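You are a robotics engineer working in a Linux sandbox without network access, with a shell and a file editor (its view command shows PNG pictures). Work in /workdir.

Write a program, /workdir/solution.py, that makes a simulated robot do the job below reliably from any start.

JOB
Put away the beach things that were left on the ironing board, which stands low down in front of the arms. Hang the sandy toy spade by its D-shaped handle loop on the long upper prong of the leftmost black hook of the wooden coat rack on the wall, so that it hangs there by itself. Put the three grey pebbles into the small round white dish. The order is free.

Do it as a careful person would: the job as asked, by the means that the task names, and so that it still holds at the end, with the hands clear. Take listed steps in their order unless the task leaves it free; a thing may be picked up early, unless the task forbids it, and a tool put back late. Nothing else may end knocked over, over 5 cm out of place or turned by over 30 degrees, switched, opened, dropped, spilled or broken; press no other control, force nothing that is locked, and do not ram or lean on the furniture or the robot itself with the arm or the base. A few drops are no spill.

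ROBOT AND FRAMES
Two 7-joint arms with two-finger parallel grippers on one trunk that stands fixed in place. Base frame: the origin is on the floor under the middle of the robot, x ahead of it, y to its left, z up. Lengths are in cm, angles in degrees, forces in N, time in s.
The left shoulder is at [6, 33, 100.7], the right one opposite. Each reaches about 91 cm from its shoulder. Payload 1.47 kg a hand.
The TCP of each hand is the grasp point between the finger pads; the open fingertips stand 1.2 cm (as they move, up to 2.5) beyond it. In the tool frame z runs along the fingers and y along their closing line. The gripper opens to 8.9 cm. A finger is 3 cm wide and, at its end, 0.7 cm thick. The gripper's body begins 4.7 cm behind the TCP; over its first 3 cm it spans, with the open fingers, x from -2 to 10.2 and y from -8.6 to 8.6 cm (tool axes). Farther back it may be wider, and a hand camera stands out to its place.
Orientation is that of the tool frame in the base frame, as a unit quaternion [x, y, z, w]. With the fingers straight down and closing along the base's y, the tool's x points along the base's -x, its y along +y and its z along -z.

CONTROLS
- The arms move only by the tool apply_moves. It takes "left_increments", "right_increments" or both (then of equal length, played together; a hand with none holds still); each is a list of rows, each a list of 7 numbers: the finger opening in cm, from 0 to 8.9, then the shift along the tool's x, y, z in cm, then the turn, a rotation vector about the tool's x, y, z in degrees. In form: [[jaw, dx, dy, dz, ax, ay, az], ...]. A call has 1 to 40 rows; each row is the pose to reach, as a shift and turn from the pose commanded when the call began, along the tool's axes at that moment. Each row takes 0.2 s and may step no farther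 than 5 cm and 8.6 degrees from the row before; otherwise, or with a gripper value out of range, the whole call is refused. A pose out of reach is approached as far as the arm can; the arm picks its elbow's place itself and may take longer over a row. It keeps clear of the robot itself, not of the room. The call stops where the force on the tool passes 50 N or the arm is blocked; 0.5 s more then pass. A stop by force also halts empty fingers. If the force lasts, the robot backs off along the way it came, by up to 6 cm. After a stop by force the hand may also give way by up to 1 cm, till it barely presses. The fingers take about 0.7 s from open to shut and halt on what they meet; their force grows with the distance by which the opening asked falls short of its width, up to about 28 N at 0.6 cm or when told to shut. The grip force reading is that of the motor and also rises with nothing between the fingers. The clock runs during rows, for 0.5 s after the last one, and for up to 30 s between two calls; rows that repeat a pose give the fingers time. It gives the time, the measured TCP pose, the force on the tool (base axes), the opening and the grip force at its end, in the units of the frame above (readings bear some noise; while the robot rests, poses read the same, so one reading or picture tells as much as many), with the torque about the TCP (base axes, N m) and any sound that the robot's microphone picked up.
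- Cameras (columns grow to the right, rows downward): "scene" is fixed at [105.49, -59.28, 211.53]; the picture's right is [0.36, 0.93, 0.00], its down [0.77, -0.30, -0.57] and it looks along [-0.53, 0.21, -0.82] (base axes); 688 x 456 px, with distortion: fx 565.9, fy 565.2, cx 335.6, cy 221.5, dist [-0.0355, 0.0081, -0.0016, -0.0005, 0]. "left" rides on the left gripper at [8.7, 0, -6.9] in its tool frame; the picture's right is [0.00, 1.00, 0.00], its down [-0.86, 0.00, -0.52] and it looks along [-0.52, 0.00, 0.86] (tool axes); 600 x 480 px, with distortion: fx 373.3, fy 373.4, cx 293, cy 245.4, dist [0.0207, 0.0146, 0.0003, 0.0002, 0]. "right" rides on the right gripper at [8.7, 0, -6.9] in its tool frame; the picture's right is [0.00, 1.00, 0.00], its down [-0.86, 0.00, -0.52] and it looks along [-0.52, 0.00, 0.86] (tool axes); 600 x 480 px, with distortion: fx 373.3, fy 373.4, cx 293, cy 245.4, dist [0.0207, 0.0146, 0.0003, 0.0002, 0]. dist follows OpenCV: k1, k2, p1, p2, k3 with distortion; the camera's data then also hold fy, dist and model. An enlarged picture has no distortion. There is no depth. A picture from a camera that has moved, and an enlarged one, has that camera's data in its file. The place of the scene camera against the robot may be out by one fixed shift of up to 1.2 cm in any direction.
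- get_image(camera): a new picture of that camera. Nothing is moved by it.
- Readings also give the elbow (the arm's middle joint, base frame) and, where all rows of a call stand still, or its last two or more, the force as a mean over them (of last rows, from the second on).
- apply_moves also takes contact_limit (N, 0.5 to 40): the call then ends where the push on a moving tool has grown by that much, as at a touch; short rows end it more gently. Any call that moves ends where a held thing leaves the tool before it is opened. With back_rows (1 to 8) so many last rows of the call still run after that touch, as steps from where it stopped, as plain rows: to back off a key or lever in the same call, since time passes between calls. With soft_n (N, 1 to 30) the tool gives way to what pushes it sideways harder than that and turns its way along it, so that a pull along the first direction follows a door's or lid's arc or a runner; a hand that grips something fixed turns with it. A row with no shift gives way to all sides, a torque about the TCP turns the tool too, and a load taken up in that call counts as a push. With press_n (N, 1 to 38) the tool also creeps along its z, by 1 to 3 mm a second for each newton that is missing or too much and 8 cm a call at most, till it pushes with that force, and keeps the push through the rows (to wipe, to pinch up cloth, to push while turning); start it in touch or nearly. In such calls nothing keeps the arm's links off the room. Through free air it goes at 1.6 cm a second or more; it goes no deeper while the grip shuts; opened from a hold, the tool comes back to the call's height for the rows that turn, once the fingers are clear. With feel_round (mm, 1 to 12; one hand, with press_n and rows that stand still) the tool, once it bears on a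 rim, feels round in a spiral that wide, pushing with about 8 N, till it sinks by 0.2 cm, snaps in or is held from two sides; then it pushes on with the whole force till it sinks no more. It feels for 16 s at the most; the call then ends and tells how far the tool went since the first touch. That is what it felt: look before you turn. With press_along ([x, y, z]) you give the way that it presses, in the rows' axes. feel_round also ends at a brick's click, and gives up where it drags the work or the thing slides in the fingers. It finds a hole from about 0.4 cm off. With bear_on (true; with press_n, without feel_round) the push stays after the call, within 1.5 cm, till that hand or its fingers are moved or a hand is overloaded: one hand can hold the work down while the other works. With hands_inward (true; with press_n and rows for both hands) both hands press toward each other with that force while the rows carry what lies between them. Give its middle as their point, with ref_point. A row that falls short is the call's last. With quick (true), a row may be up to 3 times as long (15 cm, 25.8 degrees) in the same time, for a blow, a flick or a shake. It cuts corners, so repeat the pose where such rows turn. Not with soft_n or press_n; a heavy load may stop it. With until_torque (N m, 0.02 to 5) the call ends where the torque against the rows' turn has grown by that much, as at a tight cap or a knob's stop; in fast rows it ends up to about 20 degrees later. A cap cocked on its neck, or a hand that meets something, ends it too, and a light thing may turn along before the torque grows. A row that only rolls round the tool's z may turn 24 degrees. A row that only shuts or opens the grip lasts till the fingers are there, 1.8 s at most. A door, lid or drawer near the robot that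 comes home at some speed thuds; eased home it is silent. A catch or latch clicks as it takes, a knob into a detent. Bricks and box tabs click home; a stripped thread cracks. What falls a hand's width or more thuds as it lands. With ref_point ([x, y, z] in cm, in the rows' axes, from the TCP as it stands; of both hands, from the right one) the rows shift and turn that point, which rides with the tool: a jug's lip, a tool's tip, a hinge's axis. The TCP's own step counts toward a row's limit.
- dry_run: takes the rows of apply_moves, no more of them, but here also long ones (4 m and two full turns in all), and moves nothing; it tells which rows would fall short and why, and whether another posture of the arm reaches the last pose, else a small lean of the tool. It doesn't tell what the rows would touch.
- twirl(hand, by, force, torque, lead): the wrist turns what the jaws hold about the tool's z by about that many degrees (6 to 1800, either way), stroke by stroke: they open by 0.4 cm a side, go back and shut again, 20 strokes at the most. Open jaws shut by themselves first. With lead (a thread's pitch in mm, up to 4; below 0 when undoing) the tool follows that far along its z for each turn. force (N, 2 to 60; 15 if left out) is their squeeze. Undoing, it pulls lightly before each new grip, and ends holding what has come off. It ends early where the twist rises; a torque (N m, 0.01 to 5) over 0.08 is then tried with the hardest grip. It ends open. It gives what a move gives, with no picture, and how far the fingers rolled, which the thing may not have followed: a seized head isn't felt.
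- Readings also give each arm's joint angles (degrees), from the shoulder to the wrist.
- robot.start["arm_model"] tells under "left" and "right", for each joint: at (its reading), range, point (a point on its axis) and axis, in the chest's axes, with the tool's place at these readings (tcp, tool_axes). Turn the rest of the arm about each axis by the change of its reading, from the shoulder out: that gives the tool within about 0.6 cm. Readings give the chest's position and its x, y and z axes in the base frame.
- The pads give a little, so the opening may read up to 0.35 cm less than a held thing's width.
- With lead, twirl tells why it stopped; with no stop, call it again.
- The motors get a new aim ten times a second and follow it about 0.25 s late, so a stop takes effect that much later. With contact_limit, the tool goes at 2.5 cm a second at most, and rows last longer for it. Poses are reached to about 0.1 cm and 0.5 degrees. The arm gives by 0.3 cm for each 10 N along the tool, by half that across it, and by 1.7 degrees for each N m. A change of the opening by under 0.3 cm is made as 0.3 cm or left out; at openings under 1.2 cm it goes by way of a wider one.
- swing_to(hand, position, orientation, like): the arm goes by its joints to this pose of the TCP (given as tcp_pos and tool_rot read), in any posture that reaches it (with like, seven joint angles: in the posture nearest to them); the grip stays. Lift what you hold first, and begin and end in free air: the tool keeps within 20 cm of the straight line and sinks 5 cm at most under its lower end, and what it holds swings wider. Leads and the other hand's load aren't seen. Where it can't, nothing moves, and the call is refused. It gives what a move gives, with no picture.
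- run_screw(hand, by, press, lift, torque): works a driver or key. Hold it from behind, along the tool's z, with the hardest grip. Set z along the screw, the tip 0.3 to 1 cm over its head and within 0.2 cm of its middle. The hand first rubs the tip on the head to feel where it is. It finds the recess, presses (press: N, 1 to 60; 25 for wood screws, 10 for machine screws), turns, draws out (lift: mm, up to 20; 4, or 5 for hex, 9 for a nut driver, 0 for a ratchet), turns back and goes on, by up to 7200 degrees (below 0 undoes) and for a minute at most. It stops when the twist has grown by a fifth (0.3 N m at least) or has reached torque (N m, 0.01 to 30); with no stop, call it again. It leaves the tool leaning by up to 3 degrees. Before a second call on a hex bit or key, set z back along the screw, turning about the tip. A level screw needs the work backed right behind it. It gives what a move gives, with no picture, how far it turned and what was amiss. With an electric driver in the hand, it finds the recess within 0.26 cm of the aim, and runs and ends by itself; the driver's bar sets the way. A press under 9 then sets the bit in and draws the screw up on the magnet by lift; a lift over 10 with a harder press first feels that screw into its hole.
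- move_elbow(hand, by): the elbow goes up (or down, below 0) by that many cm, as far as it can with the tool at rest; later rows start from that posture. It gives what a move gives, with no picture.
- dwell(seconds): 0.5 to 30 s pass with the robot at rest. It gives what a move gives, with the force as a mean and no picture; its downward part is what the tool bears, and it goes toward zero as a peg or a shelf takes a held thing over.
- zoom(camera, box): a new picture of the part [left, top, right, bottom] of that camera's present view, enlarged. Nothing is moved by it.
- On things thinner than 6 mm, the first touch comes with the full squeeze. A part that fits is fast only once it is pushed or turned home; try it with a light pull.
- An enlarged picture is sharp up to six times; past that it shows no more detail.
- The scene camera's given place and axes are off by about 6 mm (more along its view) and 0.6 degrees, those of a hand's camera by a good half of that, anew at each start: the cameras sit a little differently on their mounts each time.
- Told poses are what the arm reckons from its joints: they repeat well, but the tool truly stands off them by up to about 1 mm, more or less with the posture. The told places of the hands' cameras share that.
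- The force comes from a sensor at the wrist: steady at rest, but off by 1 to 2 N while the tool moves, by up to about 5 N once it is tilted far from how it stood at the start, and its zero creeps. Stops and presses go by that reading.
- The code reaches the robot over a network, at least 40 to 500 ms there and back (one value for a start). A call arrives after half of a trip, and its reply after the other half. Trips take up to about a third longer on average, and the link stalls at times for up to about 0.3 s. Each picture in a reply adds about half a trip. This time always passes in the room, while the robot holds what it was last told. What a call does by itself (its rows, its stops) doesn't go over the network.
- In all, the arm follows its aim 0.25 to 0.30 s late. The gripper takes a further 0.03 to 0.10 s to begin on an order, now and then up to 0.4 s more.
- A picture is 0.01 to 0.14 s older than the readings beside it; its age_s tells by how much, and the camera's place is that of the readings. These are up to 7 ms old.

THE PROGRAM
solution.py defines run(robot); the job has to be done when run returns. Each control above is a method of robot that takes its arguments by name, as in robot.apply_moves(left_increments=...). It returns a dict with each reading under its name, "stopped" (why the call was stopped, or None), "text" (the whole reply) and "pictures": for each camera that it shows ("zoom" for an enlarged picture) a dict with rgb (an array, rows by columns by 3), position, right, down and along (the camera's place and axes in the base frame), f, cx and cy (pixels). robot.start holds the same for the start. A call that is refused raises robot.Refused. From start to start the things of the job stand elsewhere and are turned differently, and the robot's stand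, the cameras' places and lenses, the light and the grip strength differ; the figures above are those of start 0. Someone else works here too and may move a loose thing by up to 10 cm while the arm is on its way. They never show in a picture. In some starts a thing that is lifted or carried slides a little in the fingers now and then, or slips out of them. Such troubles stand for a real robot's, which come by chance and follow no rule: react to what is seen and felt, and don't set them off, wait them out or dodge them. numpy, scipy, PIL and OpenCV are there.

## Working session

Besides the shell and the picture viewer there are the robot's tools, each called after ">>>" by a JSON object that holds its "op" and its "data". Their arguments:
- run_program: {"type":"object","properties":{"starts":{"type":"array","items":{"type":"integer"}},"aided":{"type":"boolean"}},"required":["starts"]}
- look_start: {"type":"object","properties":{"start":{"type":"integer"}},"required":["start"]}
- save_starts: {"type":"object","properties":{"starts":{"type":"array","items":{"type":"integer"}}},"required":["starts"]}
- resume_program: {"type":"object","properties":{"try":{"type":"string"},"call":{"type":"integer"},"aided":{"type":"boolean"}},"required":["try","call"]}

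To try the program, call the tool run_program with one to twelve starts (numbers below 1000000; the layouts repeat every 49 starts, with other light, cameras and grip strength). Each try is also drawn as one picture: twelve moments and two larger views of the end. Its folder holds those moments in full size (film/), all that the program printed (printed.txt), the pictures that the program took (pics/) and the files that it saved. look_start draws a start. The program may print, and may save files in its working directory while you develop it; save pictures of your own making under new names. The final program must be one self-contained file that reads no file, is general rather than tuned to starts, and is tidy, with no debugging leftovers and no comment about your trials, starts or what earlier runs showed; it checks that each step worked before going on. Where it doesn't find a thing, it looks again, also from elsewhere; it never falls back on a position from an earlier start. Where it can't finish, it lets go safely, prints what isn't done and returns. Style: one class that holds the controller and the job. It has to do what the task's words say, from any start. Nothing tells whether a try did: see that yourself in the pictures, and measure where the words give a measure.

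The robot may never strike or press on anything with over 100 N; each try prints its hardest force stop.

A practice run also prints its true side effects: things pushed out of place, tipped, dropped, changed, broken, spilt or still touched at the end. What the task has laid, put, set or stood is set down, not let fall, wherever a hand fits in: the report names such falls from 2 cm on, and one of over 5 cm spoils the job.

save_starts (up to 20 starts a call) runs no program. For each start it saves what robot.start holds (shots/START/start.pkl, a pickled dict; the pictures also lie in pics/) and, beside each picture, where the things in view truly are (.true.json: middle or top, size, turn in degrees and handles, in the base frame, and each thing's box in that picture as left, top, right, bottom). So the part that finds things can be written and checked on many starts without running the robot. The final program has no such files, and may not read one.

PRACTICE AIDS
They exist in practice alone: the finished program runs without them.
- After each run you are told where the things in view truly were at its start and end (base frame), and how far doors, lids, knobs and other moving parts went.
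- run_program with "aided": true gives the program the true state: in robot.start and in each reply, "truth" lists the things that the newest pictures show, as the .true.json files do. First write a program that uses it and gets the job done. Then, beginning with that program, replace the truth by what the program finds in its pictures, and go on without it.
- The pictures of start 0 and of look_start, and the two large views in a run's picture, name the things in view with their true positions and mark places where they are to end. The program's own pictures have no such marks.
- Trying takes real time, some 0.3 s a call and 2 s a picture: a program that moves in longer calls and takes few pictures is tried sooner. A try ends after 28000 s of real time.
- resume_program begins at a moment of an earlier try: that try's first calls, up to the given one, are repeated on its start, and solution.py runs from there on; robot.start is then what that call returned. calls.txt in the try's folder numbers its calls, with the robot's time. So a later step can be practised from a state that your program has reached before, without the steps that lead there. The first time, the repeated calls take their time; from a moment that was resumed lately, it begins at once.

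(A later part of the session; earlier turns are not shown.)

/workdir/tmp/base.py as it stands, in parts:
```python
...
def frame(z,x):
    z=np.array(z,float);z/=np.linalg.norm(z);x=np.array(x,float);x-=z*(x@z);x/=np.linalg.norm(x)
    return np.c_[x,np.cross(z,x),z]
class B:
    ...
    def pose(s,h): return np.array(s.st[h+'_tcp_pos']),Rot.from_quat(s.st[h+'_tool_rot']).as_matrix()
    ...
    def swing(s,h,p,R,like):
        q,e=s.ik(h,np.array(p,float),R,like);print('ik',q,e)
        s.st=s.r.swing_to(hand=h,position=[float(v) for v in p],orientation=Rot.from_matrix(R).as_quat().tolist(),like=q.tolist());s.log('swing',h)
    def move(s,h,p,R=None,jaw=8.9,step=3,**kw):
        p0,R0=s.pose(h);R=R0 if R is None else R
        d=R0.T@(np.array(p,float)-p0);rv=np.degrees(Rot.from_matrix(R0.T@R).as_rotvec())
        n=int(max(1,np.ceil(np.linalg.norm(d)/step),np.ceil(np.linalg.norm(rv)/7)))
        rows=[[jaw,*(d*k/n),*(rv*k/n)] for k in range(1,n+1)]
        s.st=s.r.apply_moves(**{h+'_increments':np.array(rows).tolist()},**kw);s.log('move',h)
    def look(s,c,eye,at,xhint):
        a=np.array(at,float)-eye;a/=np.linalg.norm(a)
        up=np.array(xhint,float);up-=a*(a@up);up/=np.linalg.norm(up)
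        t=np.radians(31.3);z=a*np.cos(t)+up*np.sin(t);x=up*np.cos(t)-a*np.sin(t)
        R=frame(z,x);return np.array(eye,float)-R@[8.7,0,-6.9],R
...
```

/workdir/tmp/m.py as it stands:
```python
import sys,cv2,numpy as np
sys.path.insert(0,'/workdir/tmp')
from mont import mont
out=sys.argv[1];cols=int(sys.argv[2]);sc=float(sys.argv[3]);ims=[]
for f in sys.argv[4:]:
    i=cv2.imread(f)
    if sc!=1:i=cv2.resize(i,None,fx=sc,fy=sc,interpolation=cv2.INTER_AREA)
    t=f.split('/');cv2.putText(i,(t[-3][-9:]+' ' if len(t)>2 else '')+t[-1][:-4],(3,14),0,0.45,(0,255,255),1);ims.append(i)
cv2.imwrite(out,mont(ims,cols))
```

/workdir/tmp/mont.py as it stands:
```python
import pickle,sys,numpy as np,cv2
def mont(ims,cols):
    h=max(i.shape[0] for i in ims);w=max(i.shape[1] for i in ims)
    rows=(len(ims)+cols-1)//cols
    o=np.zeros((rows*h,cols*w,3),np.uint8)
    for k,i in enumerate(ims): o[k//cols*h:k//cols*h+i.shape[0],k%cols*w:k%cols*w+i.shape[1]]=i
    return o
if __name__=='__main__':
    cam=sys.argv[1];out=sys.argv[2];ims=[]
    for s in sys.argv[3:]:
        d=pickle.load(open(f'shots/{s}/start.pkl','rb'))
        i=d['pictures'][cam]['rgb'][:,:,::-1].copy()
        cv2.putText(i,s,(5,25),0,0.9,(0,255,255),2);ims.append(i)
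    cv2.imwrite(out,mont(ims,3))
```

View /workdir/tmp/a.png

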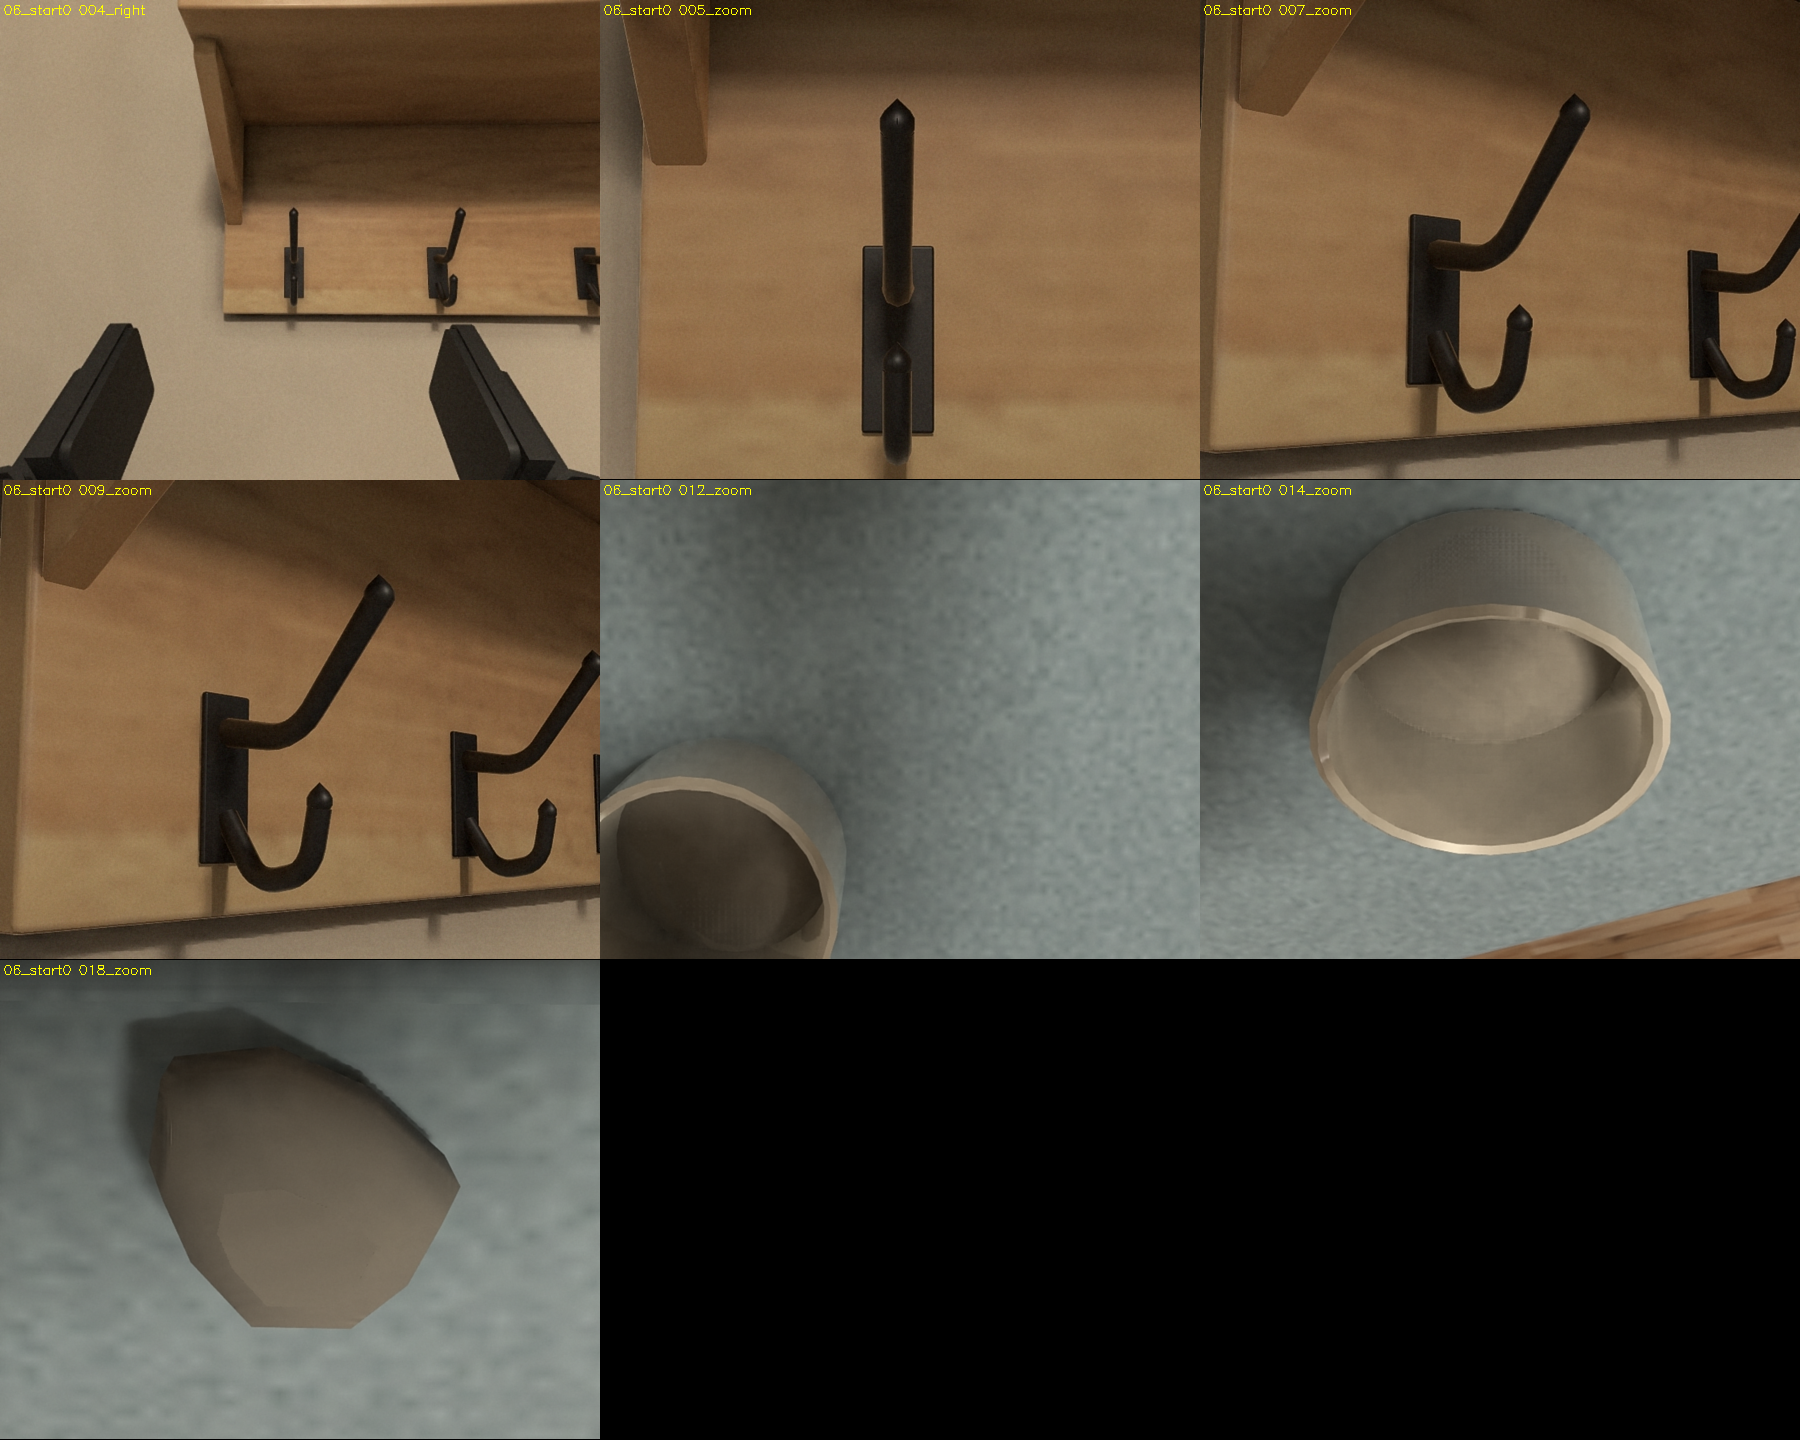

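```bash
cd /workdir; cat > tmp/cam.py <<'E'
import json,cv2,numpy as np
np.set_printoptions(precision=2,suppress=True,linewidth=160)
def load(f):
    f=f.replace('.png','')
    d=json.load(open(f+'.json'));d={k:(np.array(v) if isinstance(v,list) else v) for k,v in d.items()}
    d['rgb']=cv2.imread(f+'.png')[:,:,::-1].copy();return d
def ray(p,u,v):
    K=np.array([[p['f'],0,p['cx']],[0,p.get('fy',p['f']),p['cy']],[0,0,1]])
    x,y=cv2.undistortPoints(np.array([[[u,v]]],float),K,np.array(p.get('dist',np.zeros(5)),float))[0,0]
    d=p['right']*x+p['down']*y+p['along'];return d/np.linalg.norm(d)
def hit(p,u,v,ax,val):
    d=ray(p,u,v);return p['position']+d*(val-p['position'][ax])/d[ax]
def tri(obs):
    A=np.zeros((3,3));b=np.zeros(3)
    for p,u,v in obs:
        d=ray(p,u,v);M=np.eye(3)-np.outer(d,d);A+=M;b+=M@p['position']
    return np.linalg.solve(A,b)
E
cat > tmp/g.py <<'E'
from cam import *
r='/workdir/runs/006_start0/pics/'
a,b,c,w=[load(r+n) for n in('005_zoom','007_zoom','009_zoom','004_right')]
print('tip',tri([(a,297,99),(b,374,94),(c,379,95)]))
print('ltip',tri([(a,297,343),(b,319,304),(c,319,303)]))
print('TR',tri([(a,334,246),(b,260,221),(c,249,220)]))
print('TL',tri([(a,263,246),(b,214,214),(c,208,212)]))
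print('BL',tri([(a,263,433),(b,211,385),(c,205,384)]))
print('bracket',tri([(a,107,164),(b,85,115),(c,86,109)]))
X=tri([(a,297,99),(b,374,94),(c,379,95)])[0]
for n,u,v in [('root',222,250),('h1',250,254),('h2',275,256),('h3',295,247),('s1',310,228),('s2',345,170),('ball',379,113),('lroot',225,335),('l1',250,385),('l2',275,400),('l3',303,385),('lball',319,320)]:
    print(n,hit(c,u,v,0,X))
print('next tip',tri([(w,461,207),(c,592,171)]))
for n,u,v in [('boardBL',224,314),('boardtop',245,124),('h2',437,272),('h3',586,272)]: print(n,hit(w,u,v,1,-76.0))
zs=hit(w,245,124,1,-76.0)[2]
print('shelf front',hit(w,195,40,2,zs),hit(w,180,0,2,zs))
# spade
p=load('/workdir/shots/0/pics/000_right');import pickle
ims=[]
for s in (0,2,17,14):
    p=pickle.load(open(f'/workdir/shots/{s}/start.pkl','rb'))['pictures']['right']
    t=[t for t in json.load(open(f'/workdir/shots/{s}/pics/000_right.true.json'))['things'] if t['name']=='sand spade'][0]['centre']
    ys,xs=np.meshgrid(np.arange(-20,20,0.04),np.arange(-6,6,0.04));P=np.stack([xs+t[0],ys+t[1],0*xs+88.8],-1)-p['position']
    z=P@p['along'];x=P@p['right']/z;y=P@p['down']/z;r2=x*x+y*y;k=1+p['dist'][0]*r2+p['dist'][1]*r2*r2
    im=cv2.remap(p['rgb'][:,:,::-1].copy(),(x*k*p['f']+p['cx']).astype('f'),(y*k*p['f']+p['cy']).astype('f'),cv2.INTER_CUBIC)
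    for g in range(0,1000,25): im[:8 if g%125 else 20,g]=255
    for g in range(0,300,25): im[g,:8]=255
    ims.append(im)
cv2.imwrite('/workdir/tmp/a.png',np.vstack(ims))
E
cd tmp; python3 g.py
```

```text
tip [ 35.   -66.61 165.23]
ltip [ 35.02 -68.92 158.98]
TR [ 33.9  -72.88 162.02]
TL [ 36.05 -72.78 162.04]
BL [ 36.06 -72.82 156.43]
bracket [ 40.87 -73.19 164.67]
root [ 35.   -73.08 160.84]
h1 [ 35.   -71.8  160.63]
h2 [ 35.   -70.72 160.51]
h3 [ 35.   -69.88 160.75]
s1 [ 35.   -69.27 161.31]
s2 [ 35.   -67.88 163.01]
ball [ 35.   -66.59 164.62]
lroot [ 35.   -72.9  157.98]
l1 [ 35.   -71.77 156.36]
l2 [ 35.   -70.7  155.92]
l3 [ 35.   -69.56 156.42]
lball [ 35.   -68.92 158.42]
next tip [ 19.13 -66.51 165.09]
boardBL [ 43.3  -76.   154.48]
boardtop [ 41.08 -76.   177.78]
h2 [ 18.06 -76.   159.36]
h3 [  0.92 -76.   159.37]
shelf front [ 43.05 -60.14 177.78] [ 42.96 -55.92 177.78]
```

View /workdir/tmp/a.png

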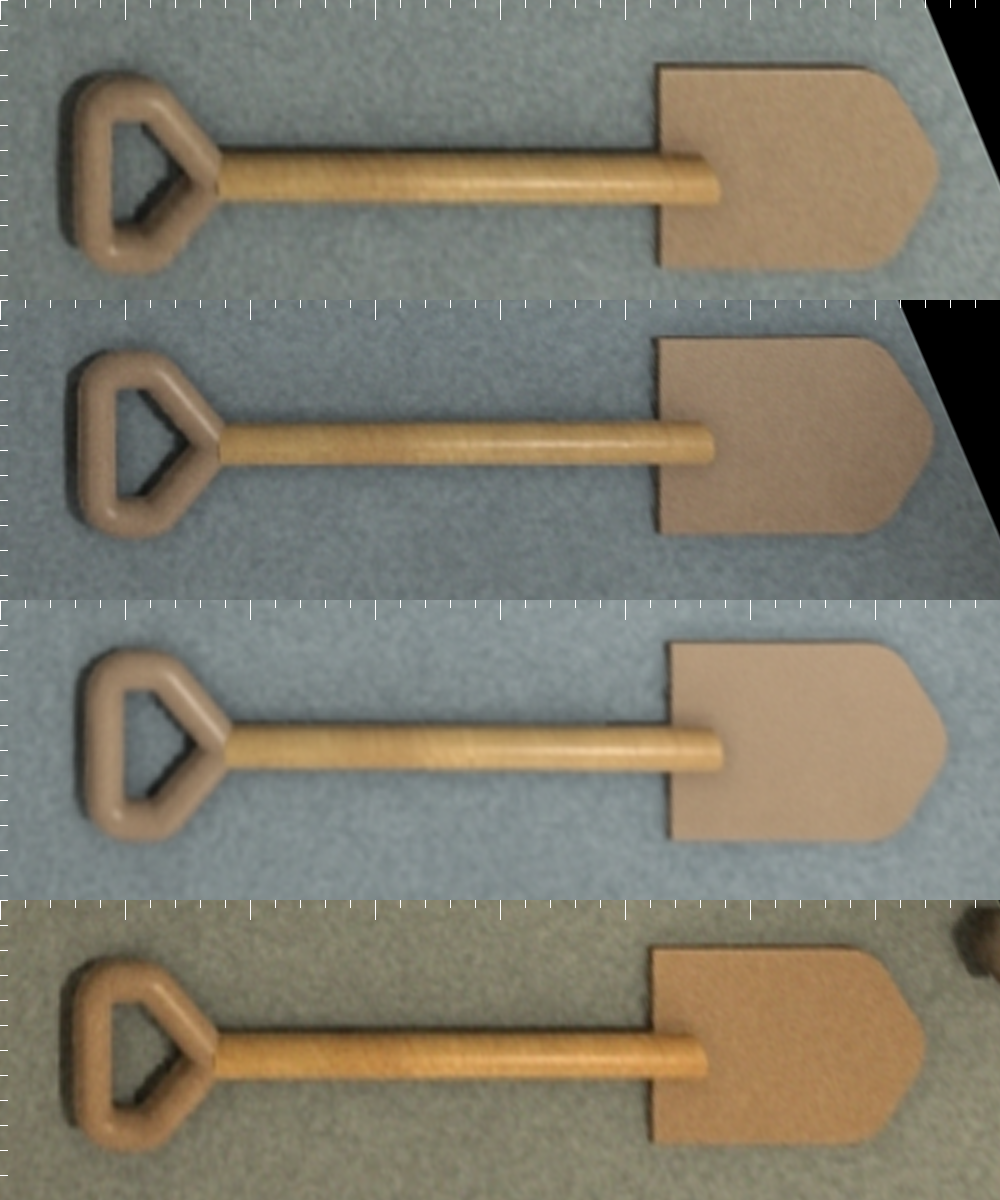

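```bash
cd /workdir; cat > tmp/g2.py <<'E'
from cam import *
import pickle
from mont import mont
r='/workdir/runs/006_start0/pics/'
b=load(r+'014_zoom');a=load(r+'012_zoom')
for n,u,v in [('outL',110,255),('outR',470,245),('outT',292,124),('outB',290,374),('inL',121,255),('inR',459,245),('inT',292,137),('inB',290,366)]: print(n,hit(b,u,v,2,92.1))
for z in (88.3,88.6,89):print('floor far',hit(b,290,262,2,z))
print('base near',hit(b,292,28,2,87.9))
ims=[]
for s in range(12):
    for c in ('right',):
        p=pickle.load(open(f'/workdir/shots/{s}/start.pkl','rb'))['pictures'][c]
        i=p['rgb'][:,:,::-1].copy();cv2.putText(i,str(s),(5,25),0,0.9,(0,255,255),2)
        for u in (110,140,445,475): i[300:305,u]=(0,0,255)
        i[320,::4]=(0,0,255)
        ims.append(i[180:])
        print(s,p['f'],p['cx'],p['cy'],p['dist'],p['position'])
cv2.imwrite('/workdir/tmp/a.png',mont(ims,3))
E
cd tmp; python3 g2.py
```

```text
outL [66.27  5.1  92.1 ]
outR [69.28 12.82 92.1 ]
outT [64.39 10.38 92.1 ]
outB [72.04  7.19 92.1 ]
inL [66.37  5.33 92.1 ]
inR [69.17 12.58 92.1 ]
inT [64.71 10.25 92.1 ]
inB [71.73  7.32 92.1 ]
floor far [71.82  7.37 88.3 ]
floor far [71.53  7.48 88.6 ]
floor far [71.14  7.63 89.  ]
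base near [64.8  10.31 87.9 ]
0 373.3 293.0 245.4 [0.02 0.01 0.   0.   0.  ] [ 24.17 -32.97 129.9 ]
1 373.3 293.0 245.4 [0.02 0.01 0.   0.   0.  ] [ 23.94 -32.94 129.88]
2 373.3 293.0 245.4 [0.02 0.01 0.   0.   0.  ] [ 24.07 -32.87 129.88]
3 373.3 293.0 245.4 [0.02 0.01 0.   0.   0.  ] [ 23.99 -32.89 129.88]
4 373.3 293.0 245.4 [0.02 0.01 0.   0.   0.  ] [ 24.03 -32.86 129.86]
5 373.3 293.0 245.4 [0.02 0.01 0.   0.   0.  ] [ 23.9  -33.03 129.88]
6 373.3 293.0 245.4 [0.02 0.01 0.   0.   0.  ] [ 23.99 -32.88 129.86]
7 373.3 293.0 245.4 [0.02 0.01 0.   0.   0.  ] [ 24.12 -32.99 129.88]
8 373.3 293.0 245.4 [0.02 0.01 0.   0.   0.  ] [ 24.2  -33.03 129.84]
9 373.3 293.0 245.4 [0.02 0.01 0.   0.   0.  ] [ 24.08 -32.93 129.87]
10 373.3 293.0 245.4 [0.02 0.01 0.   0.   0.  ] [ 23.9  -33.08 129.87]
11 373.3 293.0 245.4 [0.02 0.01 0.   0.   0.  ] [ 23.93 -32.9  129.85]
```

View /workdir/tmp/a.png

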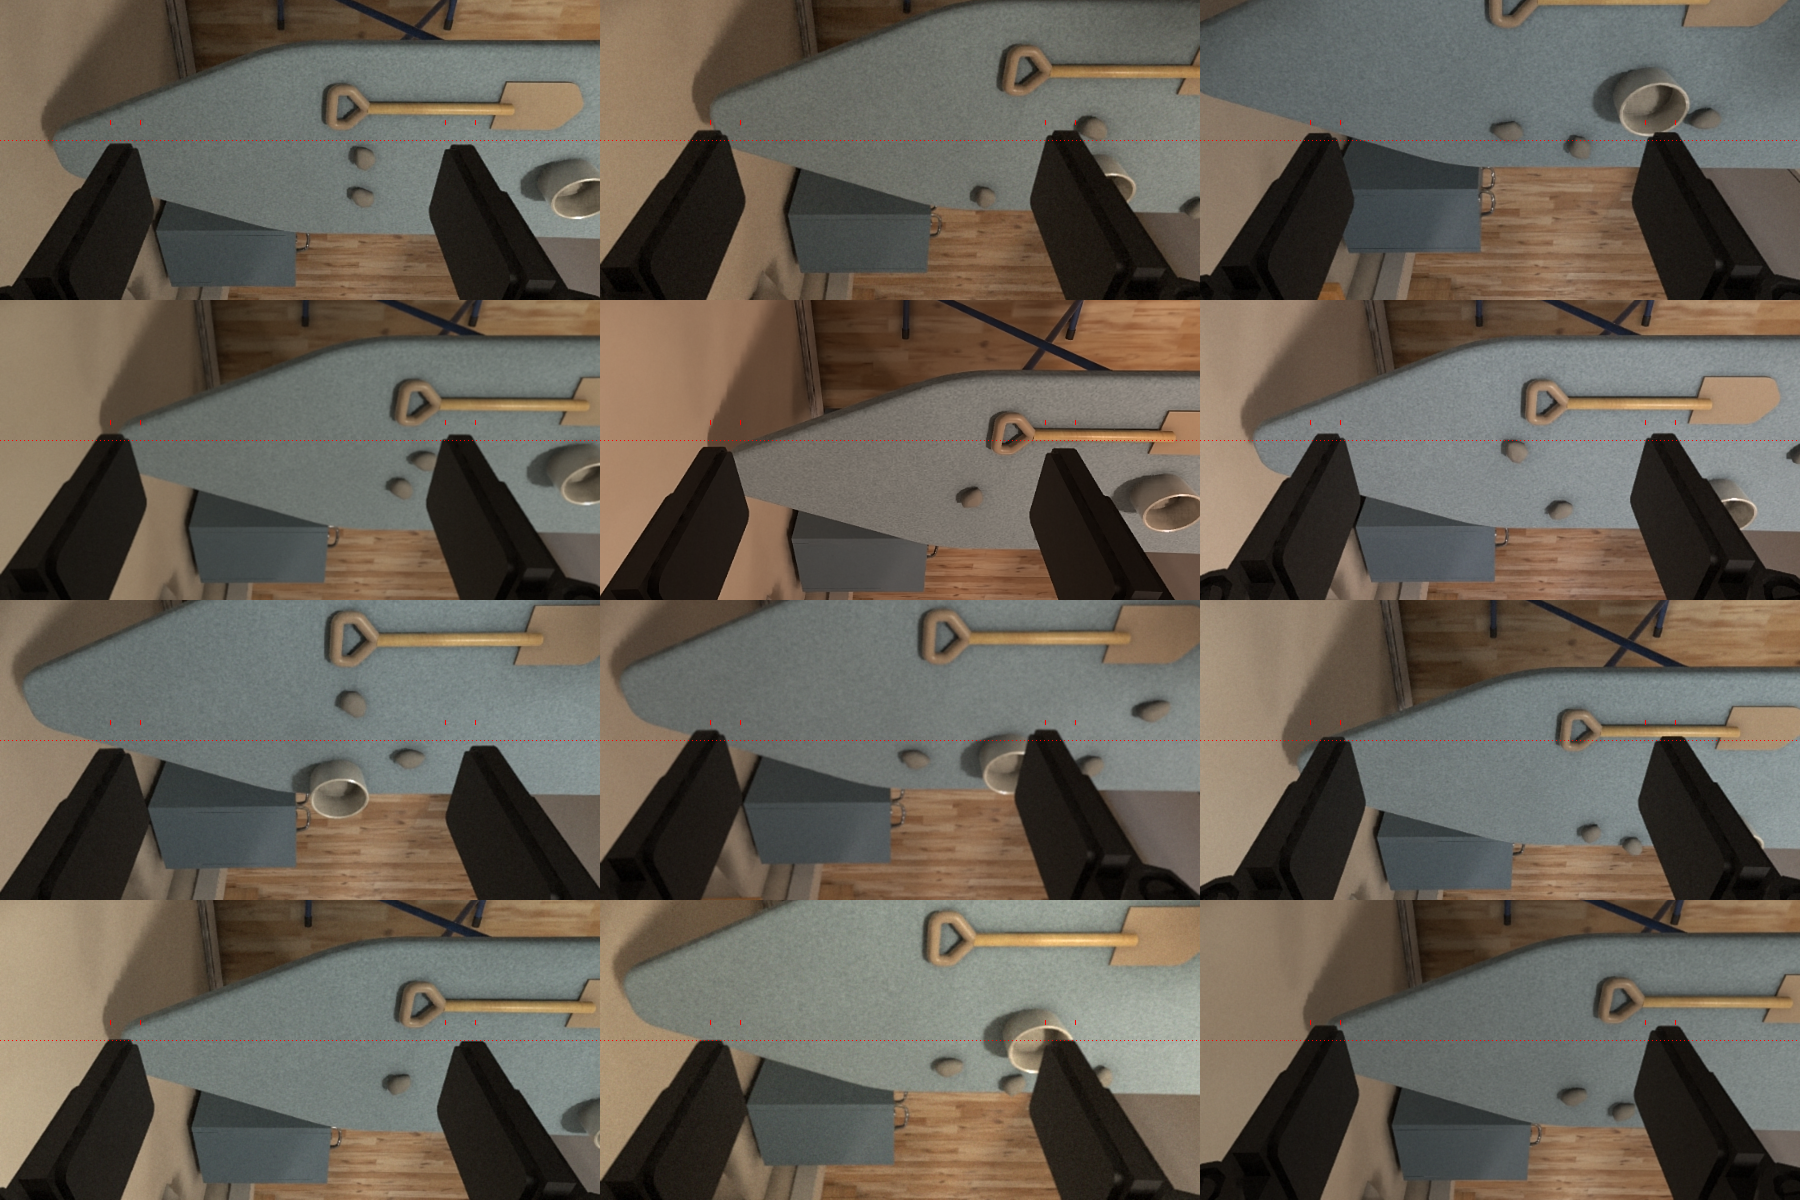

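View /workdir/runs/002_start1/pics/000_scene.png

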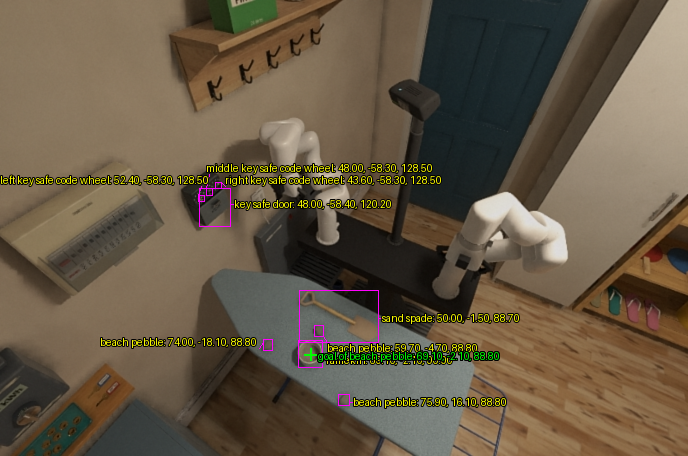

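```bash
cd /workdir; cat tmp/base.py > solution.py; cat >> solution.py <<'E'
def run(robot):
    b=B(robot)
    def sw(h,p,R,like):
        try: b.swing(h,p,R,like)
        except robot.Refused as e: print('refused',e)
    for h,s in (('right',-1),('left',1)):
        p,R=b.pose(h)
        sw(h,p+[5,0,0],frame([0,0,-1],[1,0,0]),[0,-20,0,100,0,100,0])
    sw('right',[48,-8,125],frame([0,0,-1],[0,1,0]),[30,0,0,100,0,100,-60])
    b.move('right',b.pose('right')[0],jaw=3.3)
    T=np.array([48,-8,128.])
    p,R=b.look('left',T+[0,38,0],T,[0,0,1])
    sw('left',p,R,[0,0,0,100,90,90,-90])
    robot.get_image(camera='left')
    robot.zoom(camera='left',box=[203,175,383,319])
    b.move('right',b.pose('right')[0],frame([0,0,-1],[1,0,0]),jaw=3.3)
    robot.zoom(camera='left',box=[143,100,443,340])
    robot.zoom(camera='left',box=[203,175,383,319])
    sw('left',[38,33,123],frame([0,0,-1],[1,0,0]),[0,-20,0,100,0,100,0])
    for t in robot.start['truth']:
        if t['name']=='beach pebble':
            P=np.array(t['centre']);h='right' if P[1]<0 else 'left'
            sh=np.array([6,-33 if h=='right' else 33,0]);u=P-sh;u[2]=0;u/=np.linalg.norm(u)
            p,R=b.look(h,P+[0,0,20],P,u)
            sw(h,p,R,[0,20,0,80,0,60,0])
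            robot.get_image(camera=h)
            robot.zoom(camera=h,box=[233,197,353,293])
            p,R=b.look(h,P+[0,0,20]-u*10,P,u)
            b.move(h,p,R)
            robot.zoom(camera=h,box=[233,197,353,293])
E
```

```text
(no output)
```

>>> {"op": "run_program", "data": {"starts": [0], "aided": true}}

```text
start 0: the program ran to its end; ended at 29 s after 26 calls; force stops 0; side effects: none; picture: runs/007_start0/film.png
truly, at the start (base frame, cm): sand spade middle [55.0, -11.5, 88.7], turned 0.0 degrees; left coat rack hook top [35.0, -69.5, 161.8], turned 180.0 degrees; beach pebble middle [72.8, -21.9, 88.8], turned 36.0 degrees; ramekin middle [68.6, 8.9, 90.0], turned 93.0 degrees; beach pebble middle [48.0, 15.7, 88.8], turned -141.0 degrees; beach pebble middle [64.3, -22.5, 88.8], turned -152.0 degrees; right key safe code wheel middle [48.6, -68.3, 128.5], turned to 0.0 degrees (shut 0.0, open 324.0); key safe door middle [53.0, -68.4, 120.2], turned to -0.0 degrees (shut 0.0, open 95.0); middle key safe code wheel middle [53.0, -68.3, 128.5], turned to 0.0 degrees (shut 0.0, open 324.0); left key safe code wheel middle [57.4, -68.3, 128.5], turned to 0.0 degrees (shut 0.0, open 324.0)
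truly, at the end (base frame, cm): sand spade middle [55.0, -11.5, 88.7], turned 0.0 degrees; left coat rack hook top [35.0, -69.5, 161.8], turned 180.0 degrees; beach pebble middle [72.8, -21.9, 88.8], turned 36.0 degrees; ramekin middle [68.6, 8.9, 90.0], turned 93.0 degrees; beach pebble middle [48.0, 15.7, 88.8], turned -141.0 degrees; beach pebble middle [64.3, -22.5, 88.8], turned -152.0 degrees; ironing board middle [65.0, -7.0, 43.9], turned -90.0 degrees
truly, parts that move: right key safe code wheel turns from 0 (shut) to 324 (open) degrees: 0 at the start, 0 to 0 on the way, 0 at the end; key safe door turns from 0 (shut) to 95 (open) degrees: -0 at the start, -0 to -0 on the way, -0 at the end; middle key safe code wheel turns from 0 (shut) to 324 (open) degrees: 0 at the start, 0 to 0 on the way, 0 at the end; left key safe code wheel turns from 0 (shut) to 324 (open) degrees: 0 at the start, 0 to 0 on the way, 0 at the end
q [1.7, -22.0, -1.2, 94.2, -0.5, 107.8, 0.3] elb [-0.09, -33.29, 129.8] F [0.0, 0.1, 0.0] M [-0.02, 0.01, -0.01] w 8.88 0.1
ik [ -0.01 -22.11  -0.02  94.34  -0.   107.76  -0.03] 0.0003121952683775627
swing 7.3 None p [37.72, 33.0, 122.96] q [0.0, -22.0, 0.2, 94.3, -0.2, 107.8, 0.0] elb [-0.09, 32.99, 129.82] F [0.0, -0.4, -0.1] M [0.07, 0.0, 0.0] w 8.88 0.1
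ik [ 30.66  19.92   0.17  41.44  -0.07 118.61 -59.21] 0.009743813221862978
swing 9.3 None p [47.94, -7.96, 125.04] q [28.8, 20.4, 3.8, 40.5, -1.7, 119.2, -58.6] elb [19.1, -25.39, 126.29] F [0.2, -0.1, 0.1] M [0.02, 0.02, -0.01] w 8.88 0.1
move 10.5 None p [47.99, -7.95, 125.0] q [28.8, 20.4, 3.8, 40.6, -1.6, 119.1, -58.6] elb [19.1, -25.39, 126.29] F [0.0, 0.0, 0.1] M [0.01, 0.0, 0.0] w 3.28 0.1
ik [  -7.55   -0.17   -7.66  129.03  107.72  120.02 -119.8 ] 0.001244692121727189
refused it found no way there; nothing moved
move 14.2 None p [48.01, -7.97, 124.98] q [34.4, 19.9, -6.3, 41.6, 2.5, 118.5, 29.9] elb [18.6, -25.09, 126.5] F [0.0, 0.0, 0.0] M [0.01, 0.0, 0.0] w 3.28 0.0
ik [ -0.   -21.54  -0.01  93.82  -0.   107.7   -0.02] 0.00033914138068386773
swing 15.4 None p [38.02, 32.99, 122.98] q [0.0, -21.4, 0.1, 93.8, -0.2, 107.7, -0.1] elb [0.21, 33.0, 129.91] F [-0.3, -0.3, -0.1] M [0.05, -0.04, 0.0] w 8.88 0.1
ik [  5.41  13.12   4.21 110.54  -2.02  25.08   1.4 ] 0.0019795425406556703
swing 18.0 None p [69.04, -22.57, 98.44] q [6.7, 13.2, 2.9, 110.4, -1.0, 25.2, 0.7] elb [17.68, -31.38, 127.99] F [0.1, -0.3, -1.1] M [0.07, -0.07, 0.0] w 3.28 0.0
move 19.8 None p [64.09, -23.23, 97.69] q [12.6, 7.4, -3.6, 140.0, -1.9, -25.3, 1.9] elb [14.8, -31.4, 129.1] F [-0.1, -0.9, -1.5] M [0.13, -0.16, 0.07] w 8.84 0.1
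ik [ 17.   -30.55   5.83 155.01   6.63  24.21  -4.82] 0.0033047064999259983
swing 22.5 None p [44.46, 17.13, 98.38] q [15.4, -30.6, 7.7, 155.0, 8.1, 24.2, -5.7] elb [-4.31, 35.11, 128.58] F [-0.1, -0.3, 0.2] M [0.05, -0.02, 0.03] w 8.88 0.1
move 25.1 None p [39.82, 19.12, 97.8] q [-0.3, -51.9, 41.6, 169.3, 113.7, 12.7, -84.3] elb [-14.61, 29.4, 121.8] F [-0.3, -0.4, 0.6] M [0.07, 0.02, 0.05] w 8.88 0.1
ik [  5.16  -2.13   5.04 129.51   0.45  21.31  -0.33] 0.00252136201289886
swing 27.0 None p [60.54, -23.12, 98.41] q [13.6, -2.2, -3.3, 129.6, 0.1, 21.1, -0.2] elb [10.09, -32.31, 130.22] F [0.4, -0.5, -1.1] M [0.11, -0.02, 0.03] w 8.84 0.0
move 28.9 None p [55.59, -24.11, 97.7] q [2.3, -6.8, 7.3, 157.0, -1.9, -27.9, 2.0] elb [7.72, -32.3, 130.41] F [0.1, -1.2, -1.2] M [0.14, -0.13, 0.11] w 8.84 0.0
```

```bash
cd /workdir; ls runs/007_start0/pics/*.png | tail -9; python3 tmp/m.py tmp/a.png 3 0.8 $(ls runs/007_start0/pics/*.png | tail -9)
cat tmp/base.py > solution.py; cat >> solution.py <<'E'
def run(robot):
    b=B(robot)
    def sw(h,p,R,like):
        try: b.swing(h,p,R,like)
        except robot.Refused as e: print('refused',e)
    for h,s in (('right',-1),('left',1)):
        p,R=b.pose(h)
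        sw(h,p+[5,0,0],frame([0,0,-1],[1,0,0]),[0,-20,0,100,0,100,0])
    sw('right',[48,-12,122],frame([0,0,-1],[0,1,0]),[30,0,0,100,0,100,-60])
    b.move('right',b.pose('right')[0],jaw=3.3)
    T=np.array([48,-12,125.])
    p,R=b.look('left',T+[0,36,0],T,[0,0,1])
    b.move('left',[48,25,122],frame([0,0,-1],[0,-1,0]))
    b.move('left',p,R)
    robot.get_image(camera='left')
    robot.zoom(camera='left',box=[143,100,443,340])
    b.move('right',b.pose('right')[0],frame([0,0,-1],[1,0,0]),jaw=3.3)
    robot.zoom(camera='left',box=[143,100,443,340])
    robot.zoom(camera='left',box=[203,175,383,319])
    b.move('right',b.pose('right')[0],frame([0,0,-1],[0,-1,0]),jaw=3.3)
    robot.zoom(camera='left',box=[203,175,383,319])
    robot.get_image(camera='right')
E
```

```text
runs/007_start0/pics/015_right.png
runs/007_start0/pics/016_zoom.png
runs/007_start0/pics/019_zoom.png
runs/007_start0/pics/021_left.png
runs/007_start0/pics/022_zoom.png
runs/007_start0/pics/025_zoom.png
runs/007_start0/pics/027_right.png
runs/007_start0/pics/028_zoom.png
runs/007_start0/pics/030_zoom.png
```

View /workdir/tmp/a.png

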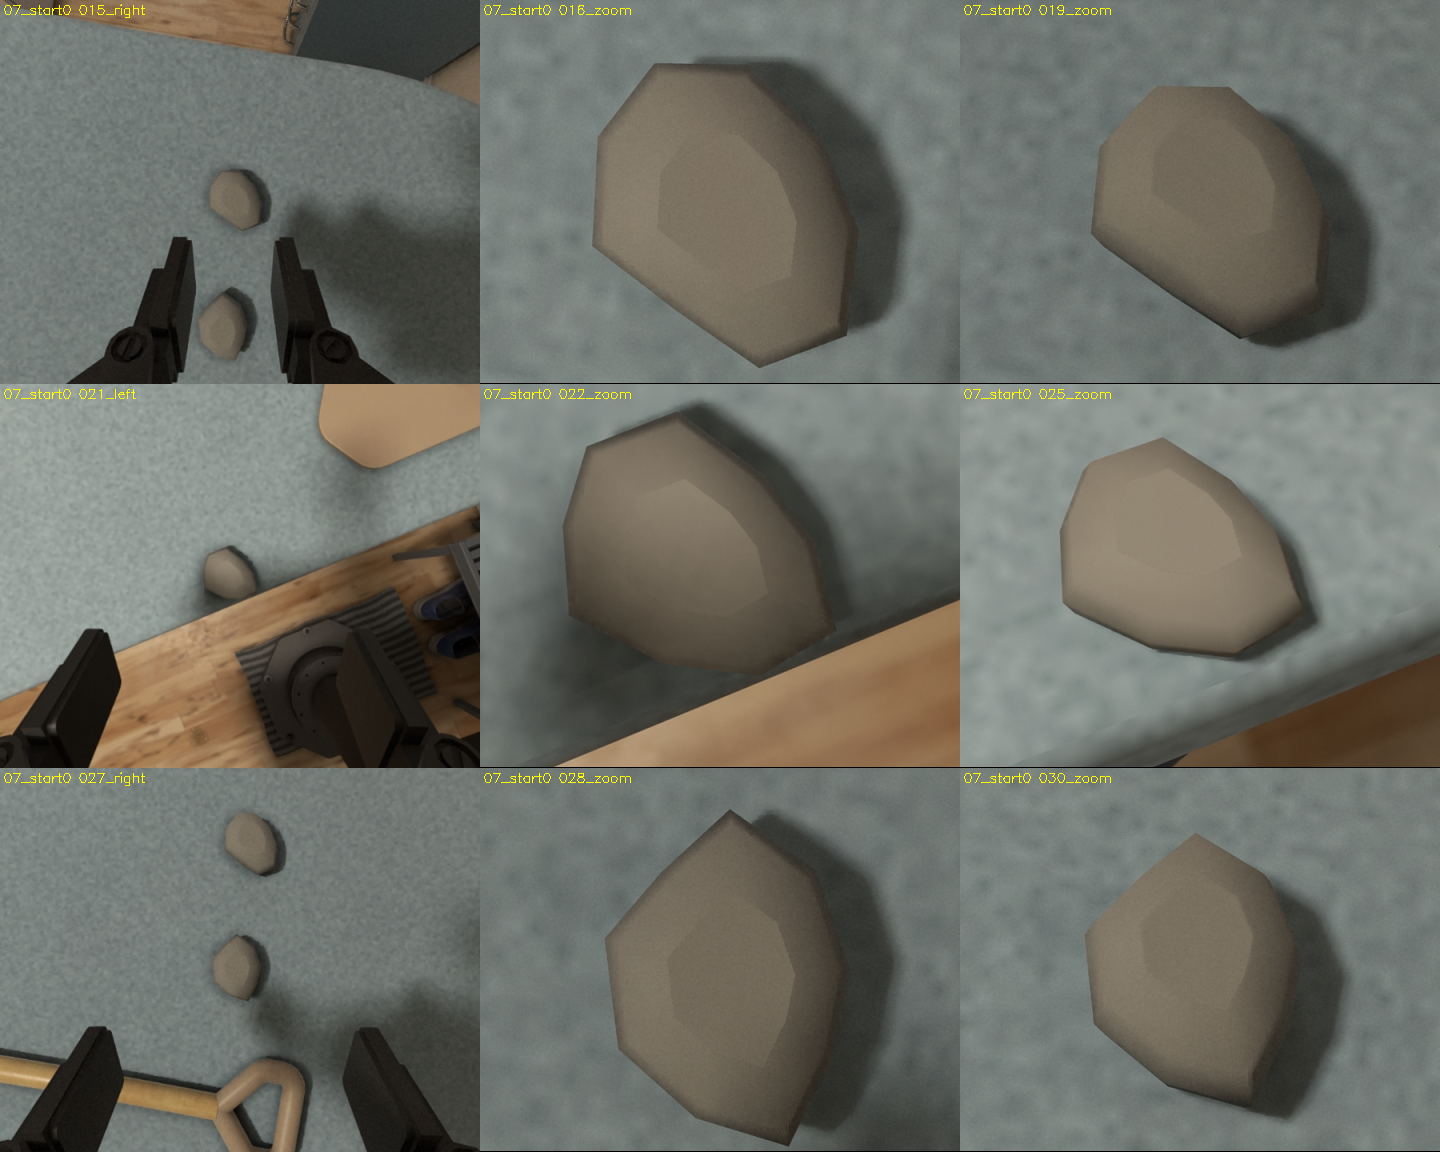

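>>> {"op": "run_program", "data": {"starts": [0]}}

```text
start 0: the program ran to its end; ended at 26 s after 14 calls; force stops 0; side effects: none; picture: runs/008_start0/film.png
truly, at the start (base frame, cm): sand spade middle [55.0, -11.5, 88.7], turned 0.0 degrees; left coat rack hook top [35.0, -69.5, 161.8], turned 180.0 degrees; beach pebble middle [72.8, -21.9, 88.8], turned 36.0 degrees; ramekin middle [68.6, 8.9, 90.0], turned 93.0 degrees; beach pebble middle [48.0, 15.7, 88.8], turned -141.0 degrees; beach pebble middle [64.3, -22.5, 88.8], turned -152.0 degrees; right key safe code wheel middle [48.6, -68.3, 128.5], turned to 0.0 degrees (shut 0.0, open 324.0); key safe door middle [53.0, -68.4, 120.2], turned to -0.0 degrees (shut 0.0, open 95.0); middle key safe code wheel middle [53.0, -68.3, 128.5], turned to 0.0 degrees (shut 0.0, open 324.0); left key safe code wheel middle [57.4, -68.3, 128.5], turned to 0.0 degrees (shut 0.0, open 324.0)
truly, at the end (base frame, cm): sand spade middle [55.0, -11.5, 88.7], turned 0.0 degrees; left coat rack hook top [35.0, -69.5, 161.8], turned 180.0 degrees; beach pebble middle [72.8, -21.9, 88.8], turned 36.0 degrees; ramekin middle [68.6, 8.9, 90.0], turned 93.0 degrees; beach pebble middle [48.0, 15.7, 88.8], turned -141.0 degrees; beach pebble middle [64.3, -22.5, 88.8], turned -152.0 degrees; ironing board middle [65.0, -7.0, 43.9], turned -90.0 degrees
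truly, parts that move: right key safe code wheel turns from 0 (shut) to 324 (open) degrees: 0 at the start, 0 to 0 on the way, 0 at the end; key safe door turns from 0 (shut) to 95 (open) degrees: -0 at the start, -0 to -0 on the way, -0 at the end; middle key safe code wheel turns from 0 (shut) to 324 (open) degrees: 0 at the start, 0 to 0 on the way, 0 at the end; left key safe code wheel turns from 0 (shut) to 324 (open) degrees: 0 at the start, 0 to 0 on the way, 0 at the end
ik [ -0.02 -21.99  -0.04  94.23  -0.02 107.75  -0.06] 0.0003178709136428185
swing 3.8 None p [37.75, -33.06, 122.99] q [1.2, -22.1, -0.7, 94.4, -0.4, 107.6, 0.4] elb [-0.19, -33.19, 129.8] F [0.1, 0.0, -0.1] M [0.0, 0.01, 0.0] w 8.88 0.1
ik [ -0.01 -22.11  -0.02  94.34  -0.   107.76  -0.03] 0.0003121952683775627
swing 7.2 None p [37.72, 33.0, 122.99] q [0.0, -21.9, 0.0, 94.1, -0.1, 108.0, -0.1] elb [0.01, 32.99, 129.82] F [0.2, -0.3, 0.0] M [0.05, 0.02, 0.0] w 8.88 0.1
ik [ 27.83   7.37  -1.48  65.31   0.2  107.31 -63.57] 0.0023830488749188574
swing 9.4 None p [48.07, -11.96, 122.02] q [26.5, 7.6, 0.3, 65.0, -0.3, 107.4, -63.5] elb [14.11, -28.88, 129.11] F [0.0, 0.2, 0.0] M [-0.01, -0.01, 0.0] w 8.88 0.1
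move 10.9 None p [48.01, -12.01, 122.0] q [26.4, 7.3, 0.4, 65.4, -0.3, 107.2, -63.4] elb [14.01, -28.99, 129.09] F [0.1, 0.2, -0.2] M [-0.02, 0.02, -0.01] w 3.28 0.0
move 14.1 None p [47.99, 25.0, 122.03] q [12.8, -2.3, -2.0, 77.0, 0.0, 105.1, -78.9] elb [9.99, 32.31, 130.22] F [0.2, -0.1, -0.2] M [0.02, 0.03, 0.0] w 8.88 0.0
move 18.4 None p [48.11, 13.68, 121.21] q [11.5, 1.2, -18.1, 131.9, 110.7, 115.4, -126.6] elb [11.79, 33.51, 129.93] F [0.5, -0.4, 0.1] M [0.03, 0.05, -0.01] w 8.88 0.1
move 21.9 None p [47.99, -12.01, 121.99] q [29.3, 7.3, -3.3, 65.5, 0.6, 107.2, 26.7] elb [13.89, -28.89, 129.09] F [0.3, 0.3, 0.0] M [-0.02, 0.05, 0.0] w 3.28 0.1
move 25.6 None p [48.03, -12.01, 122.05] q [32.4, 7.6, -6.9, 65.0, 1.0, 107.5, 115.7] elb [14.0, -28.7, 129.1] F [0.1, 0.0, 0.3] M [0.0, 0.03, -0.01] w 3.28 0.1
```

```bash
cd /workdir; python3 tmp/m.py tmp/a.png 3 1 $(ls runs/008_start0/pics/*.png | tail -6); ls runs/008_start0/pics/*.png | tail -6
```

```text
runs/008_start0/pics/009_left.png
runs/008_start0/pics/010_zoom.png
runs/008_start0/pics/013_zoom.png
runs/008_start0/pics/014_zoom.png
runs/008_start0/pics/016_zoom.png
runs/008_start0/pics/017_right.png
```

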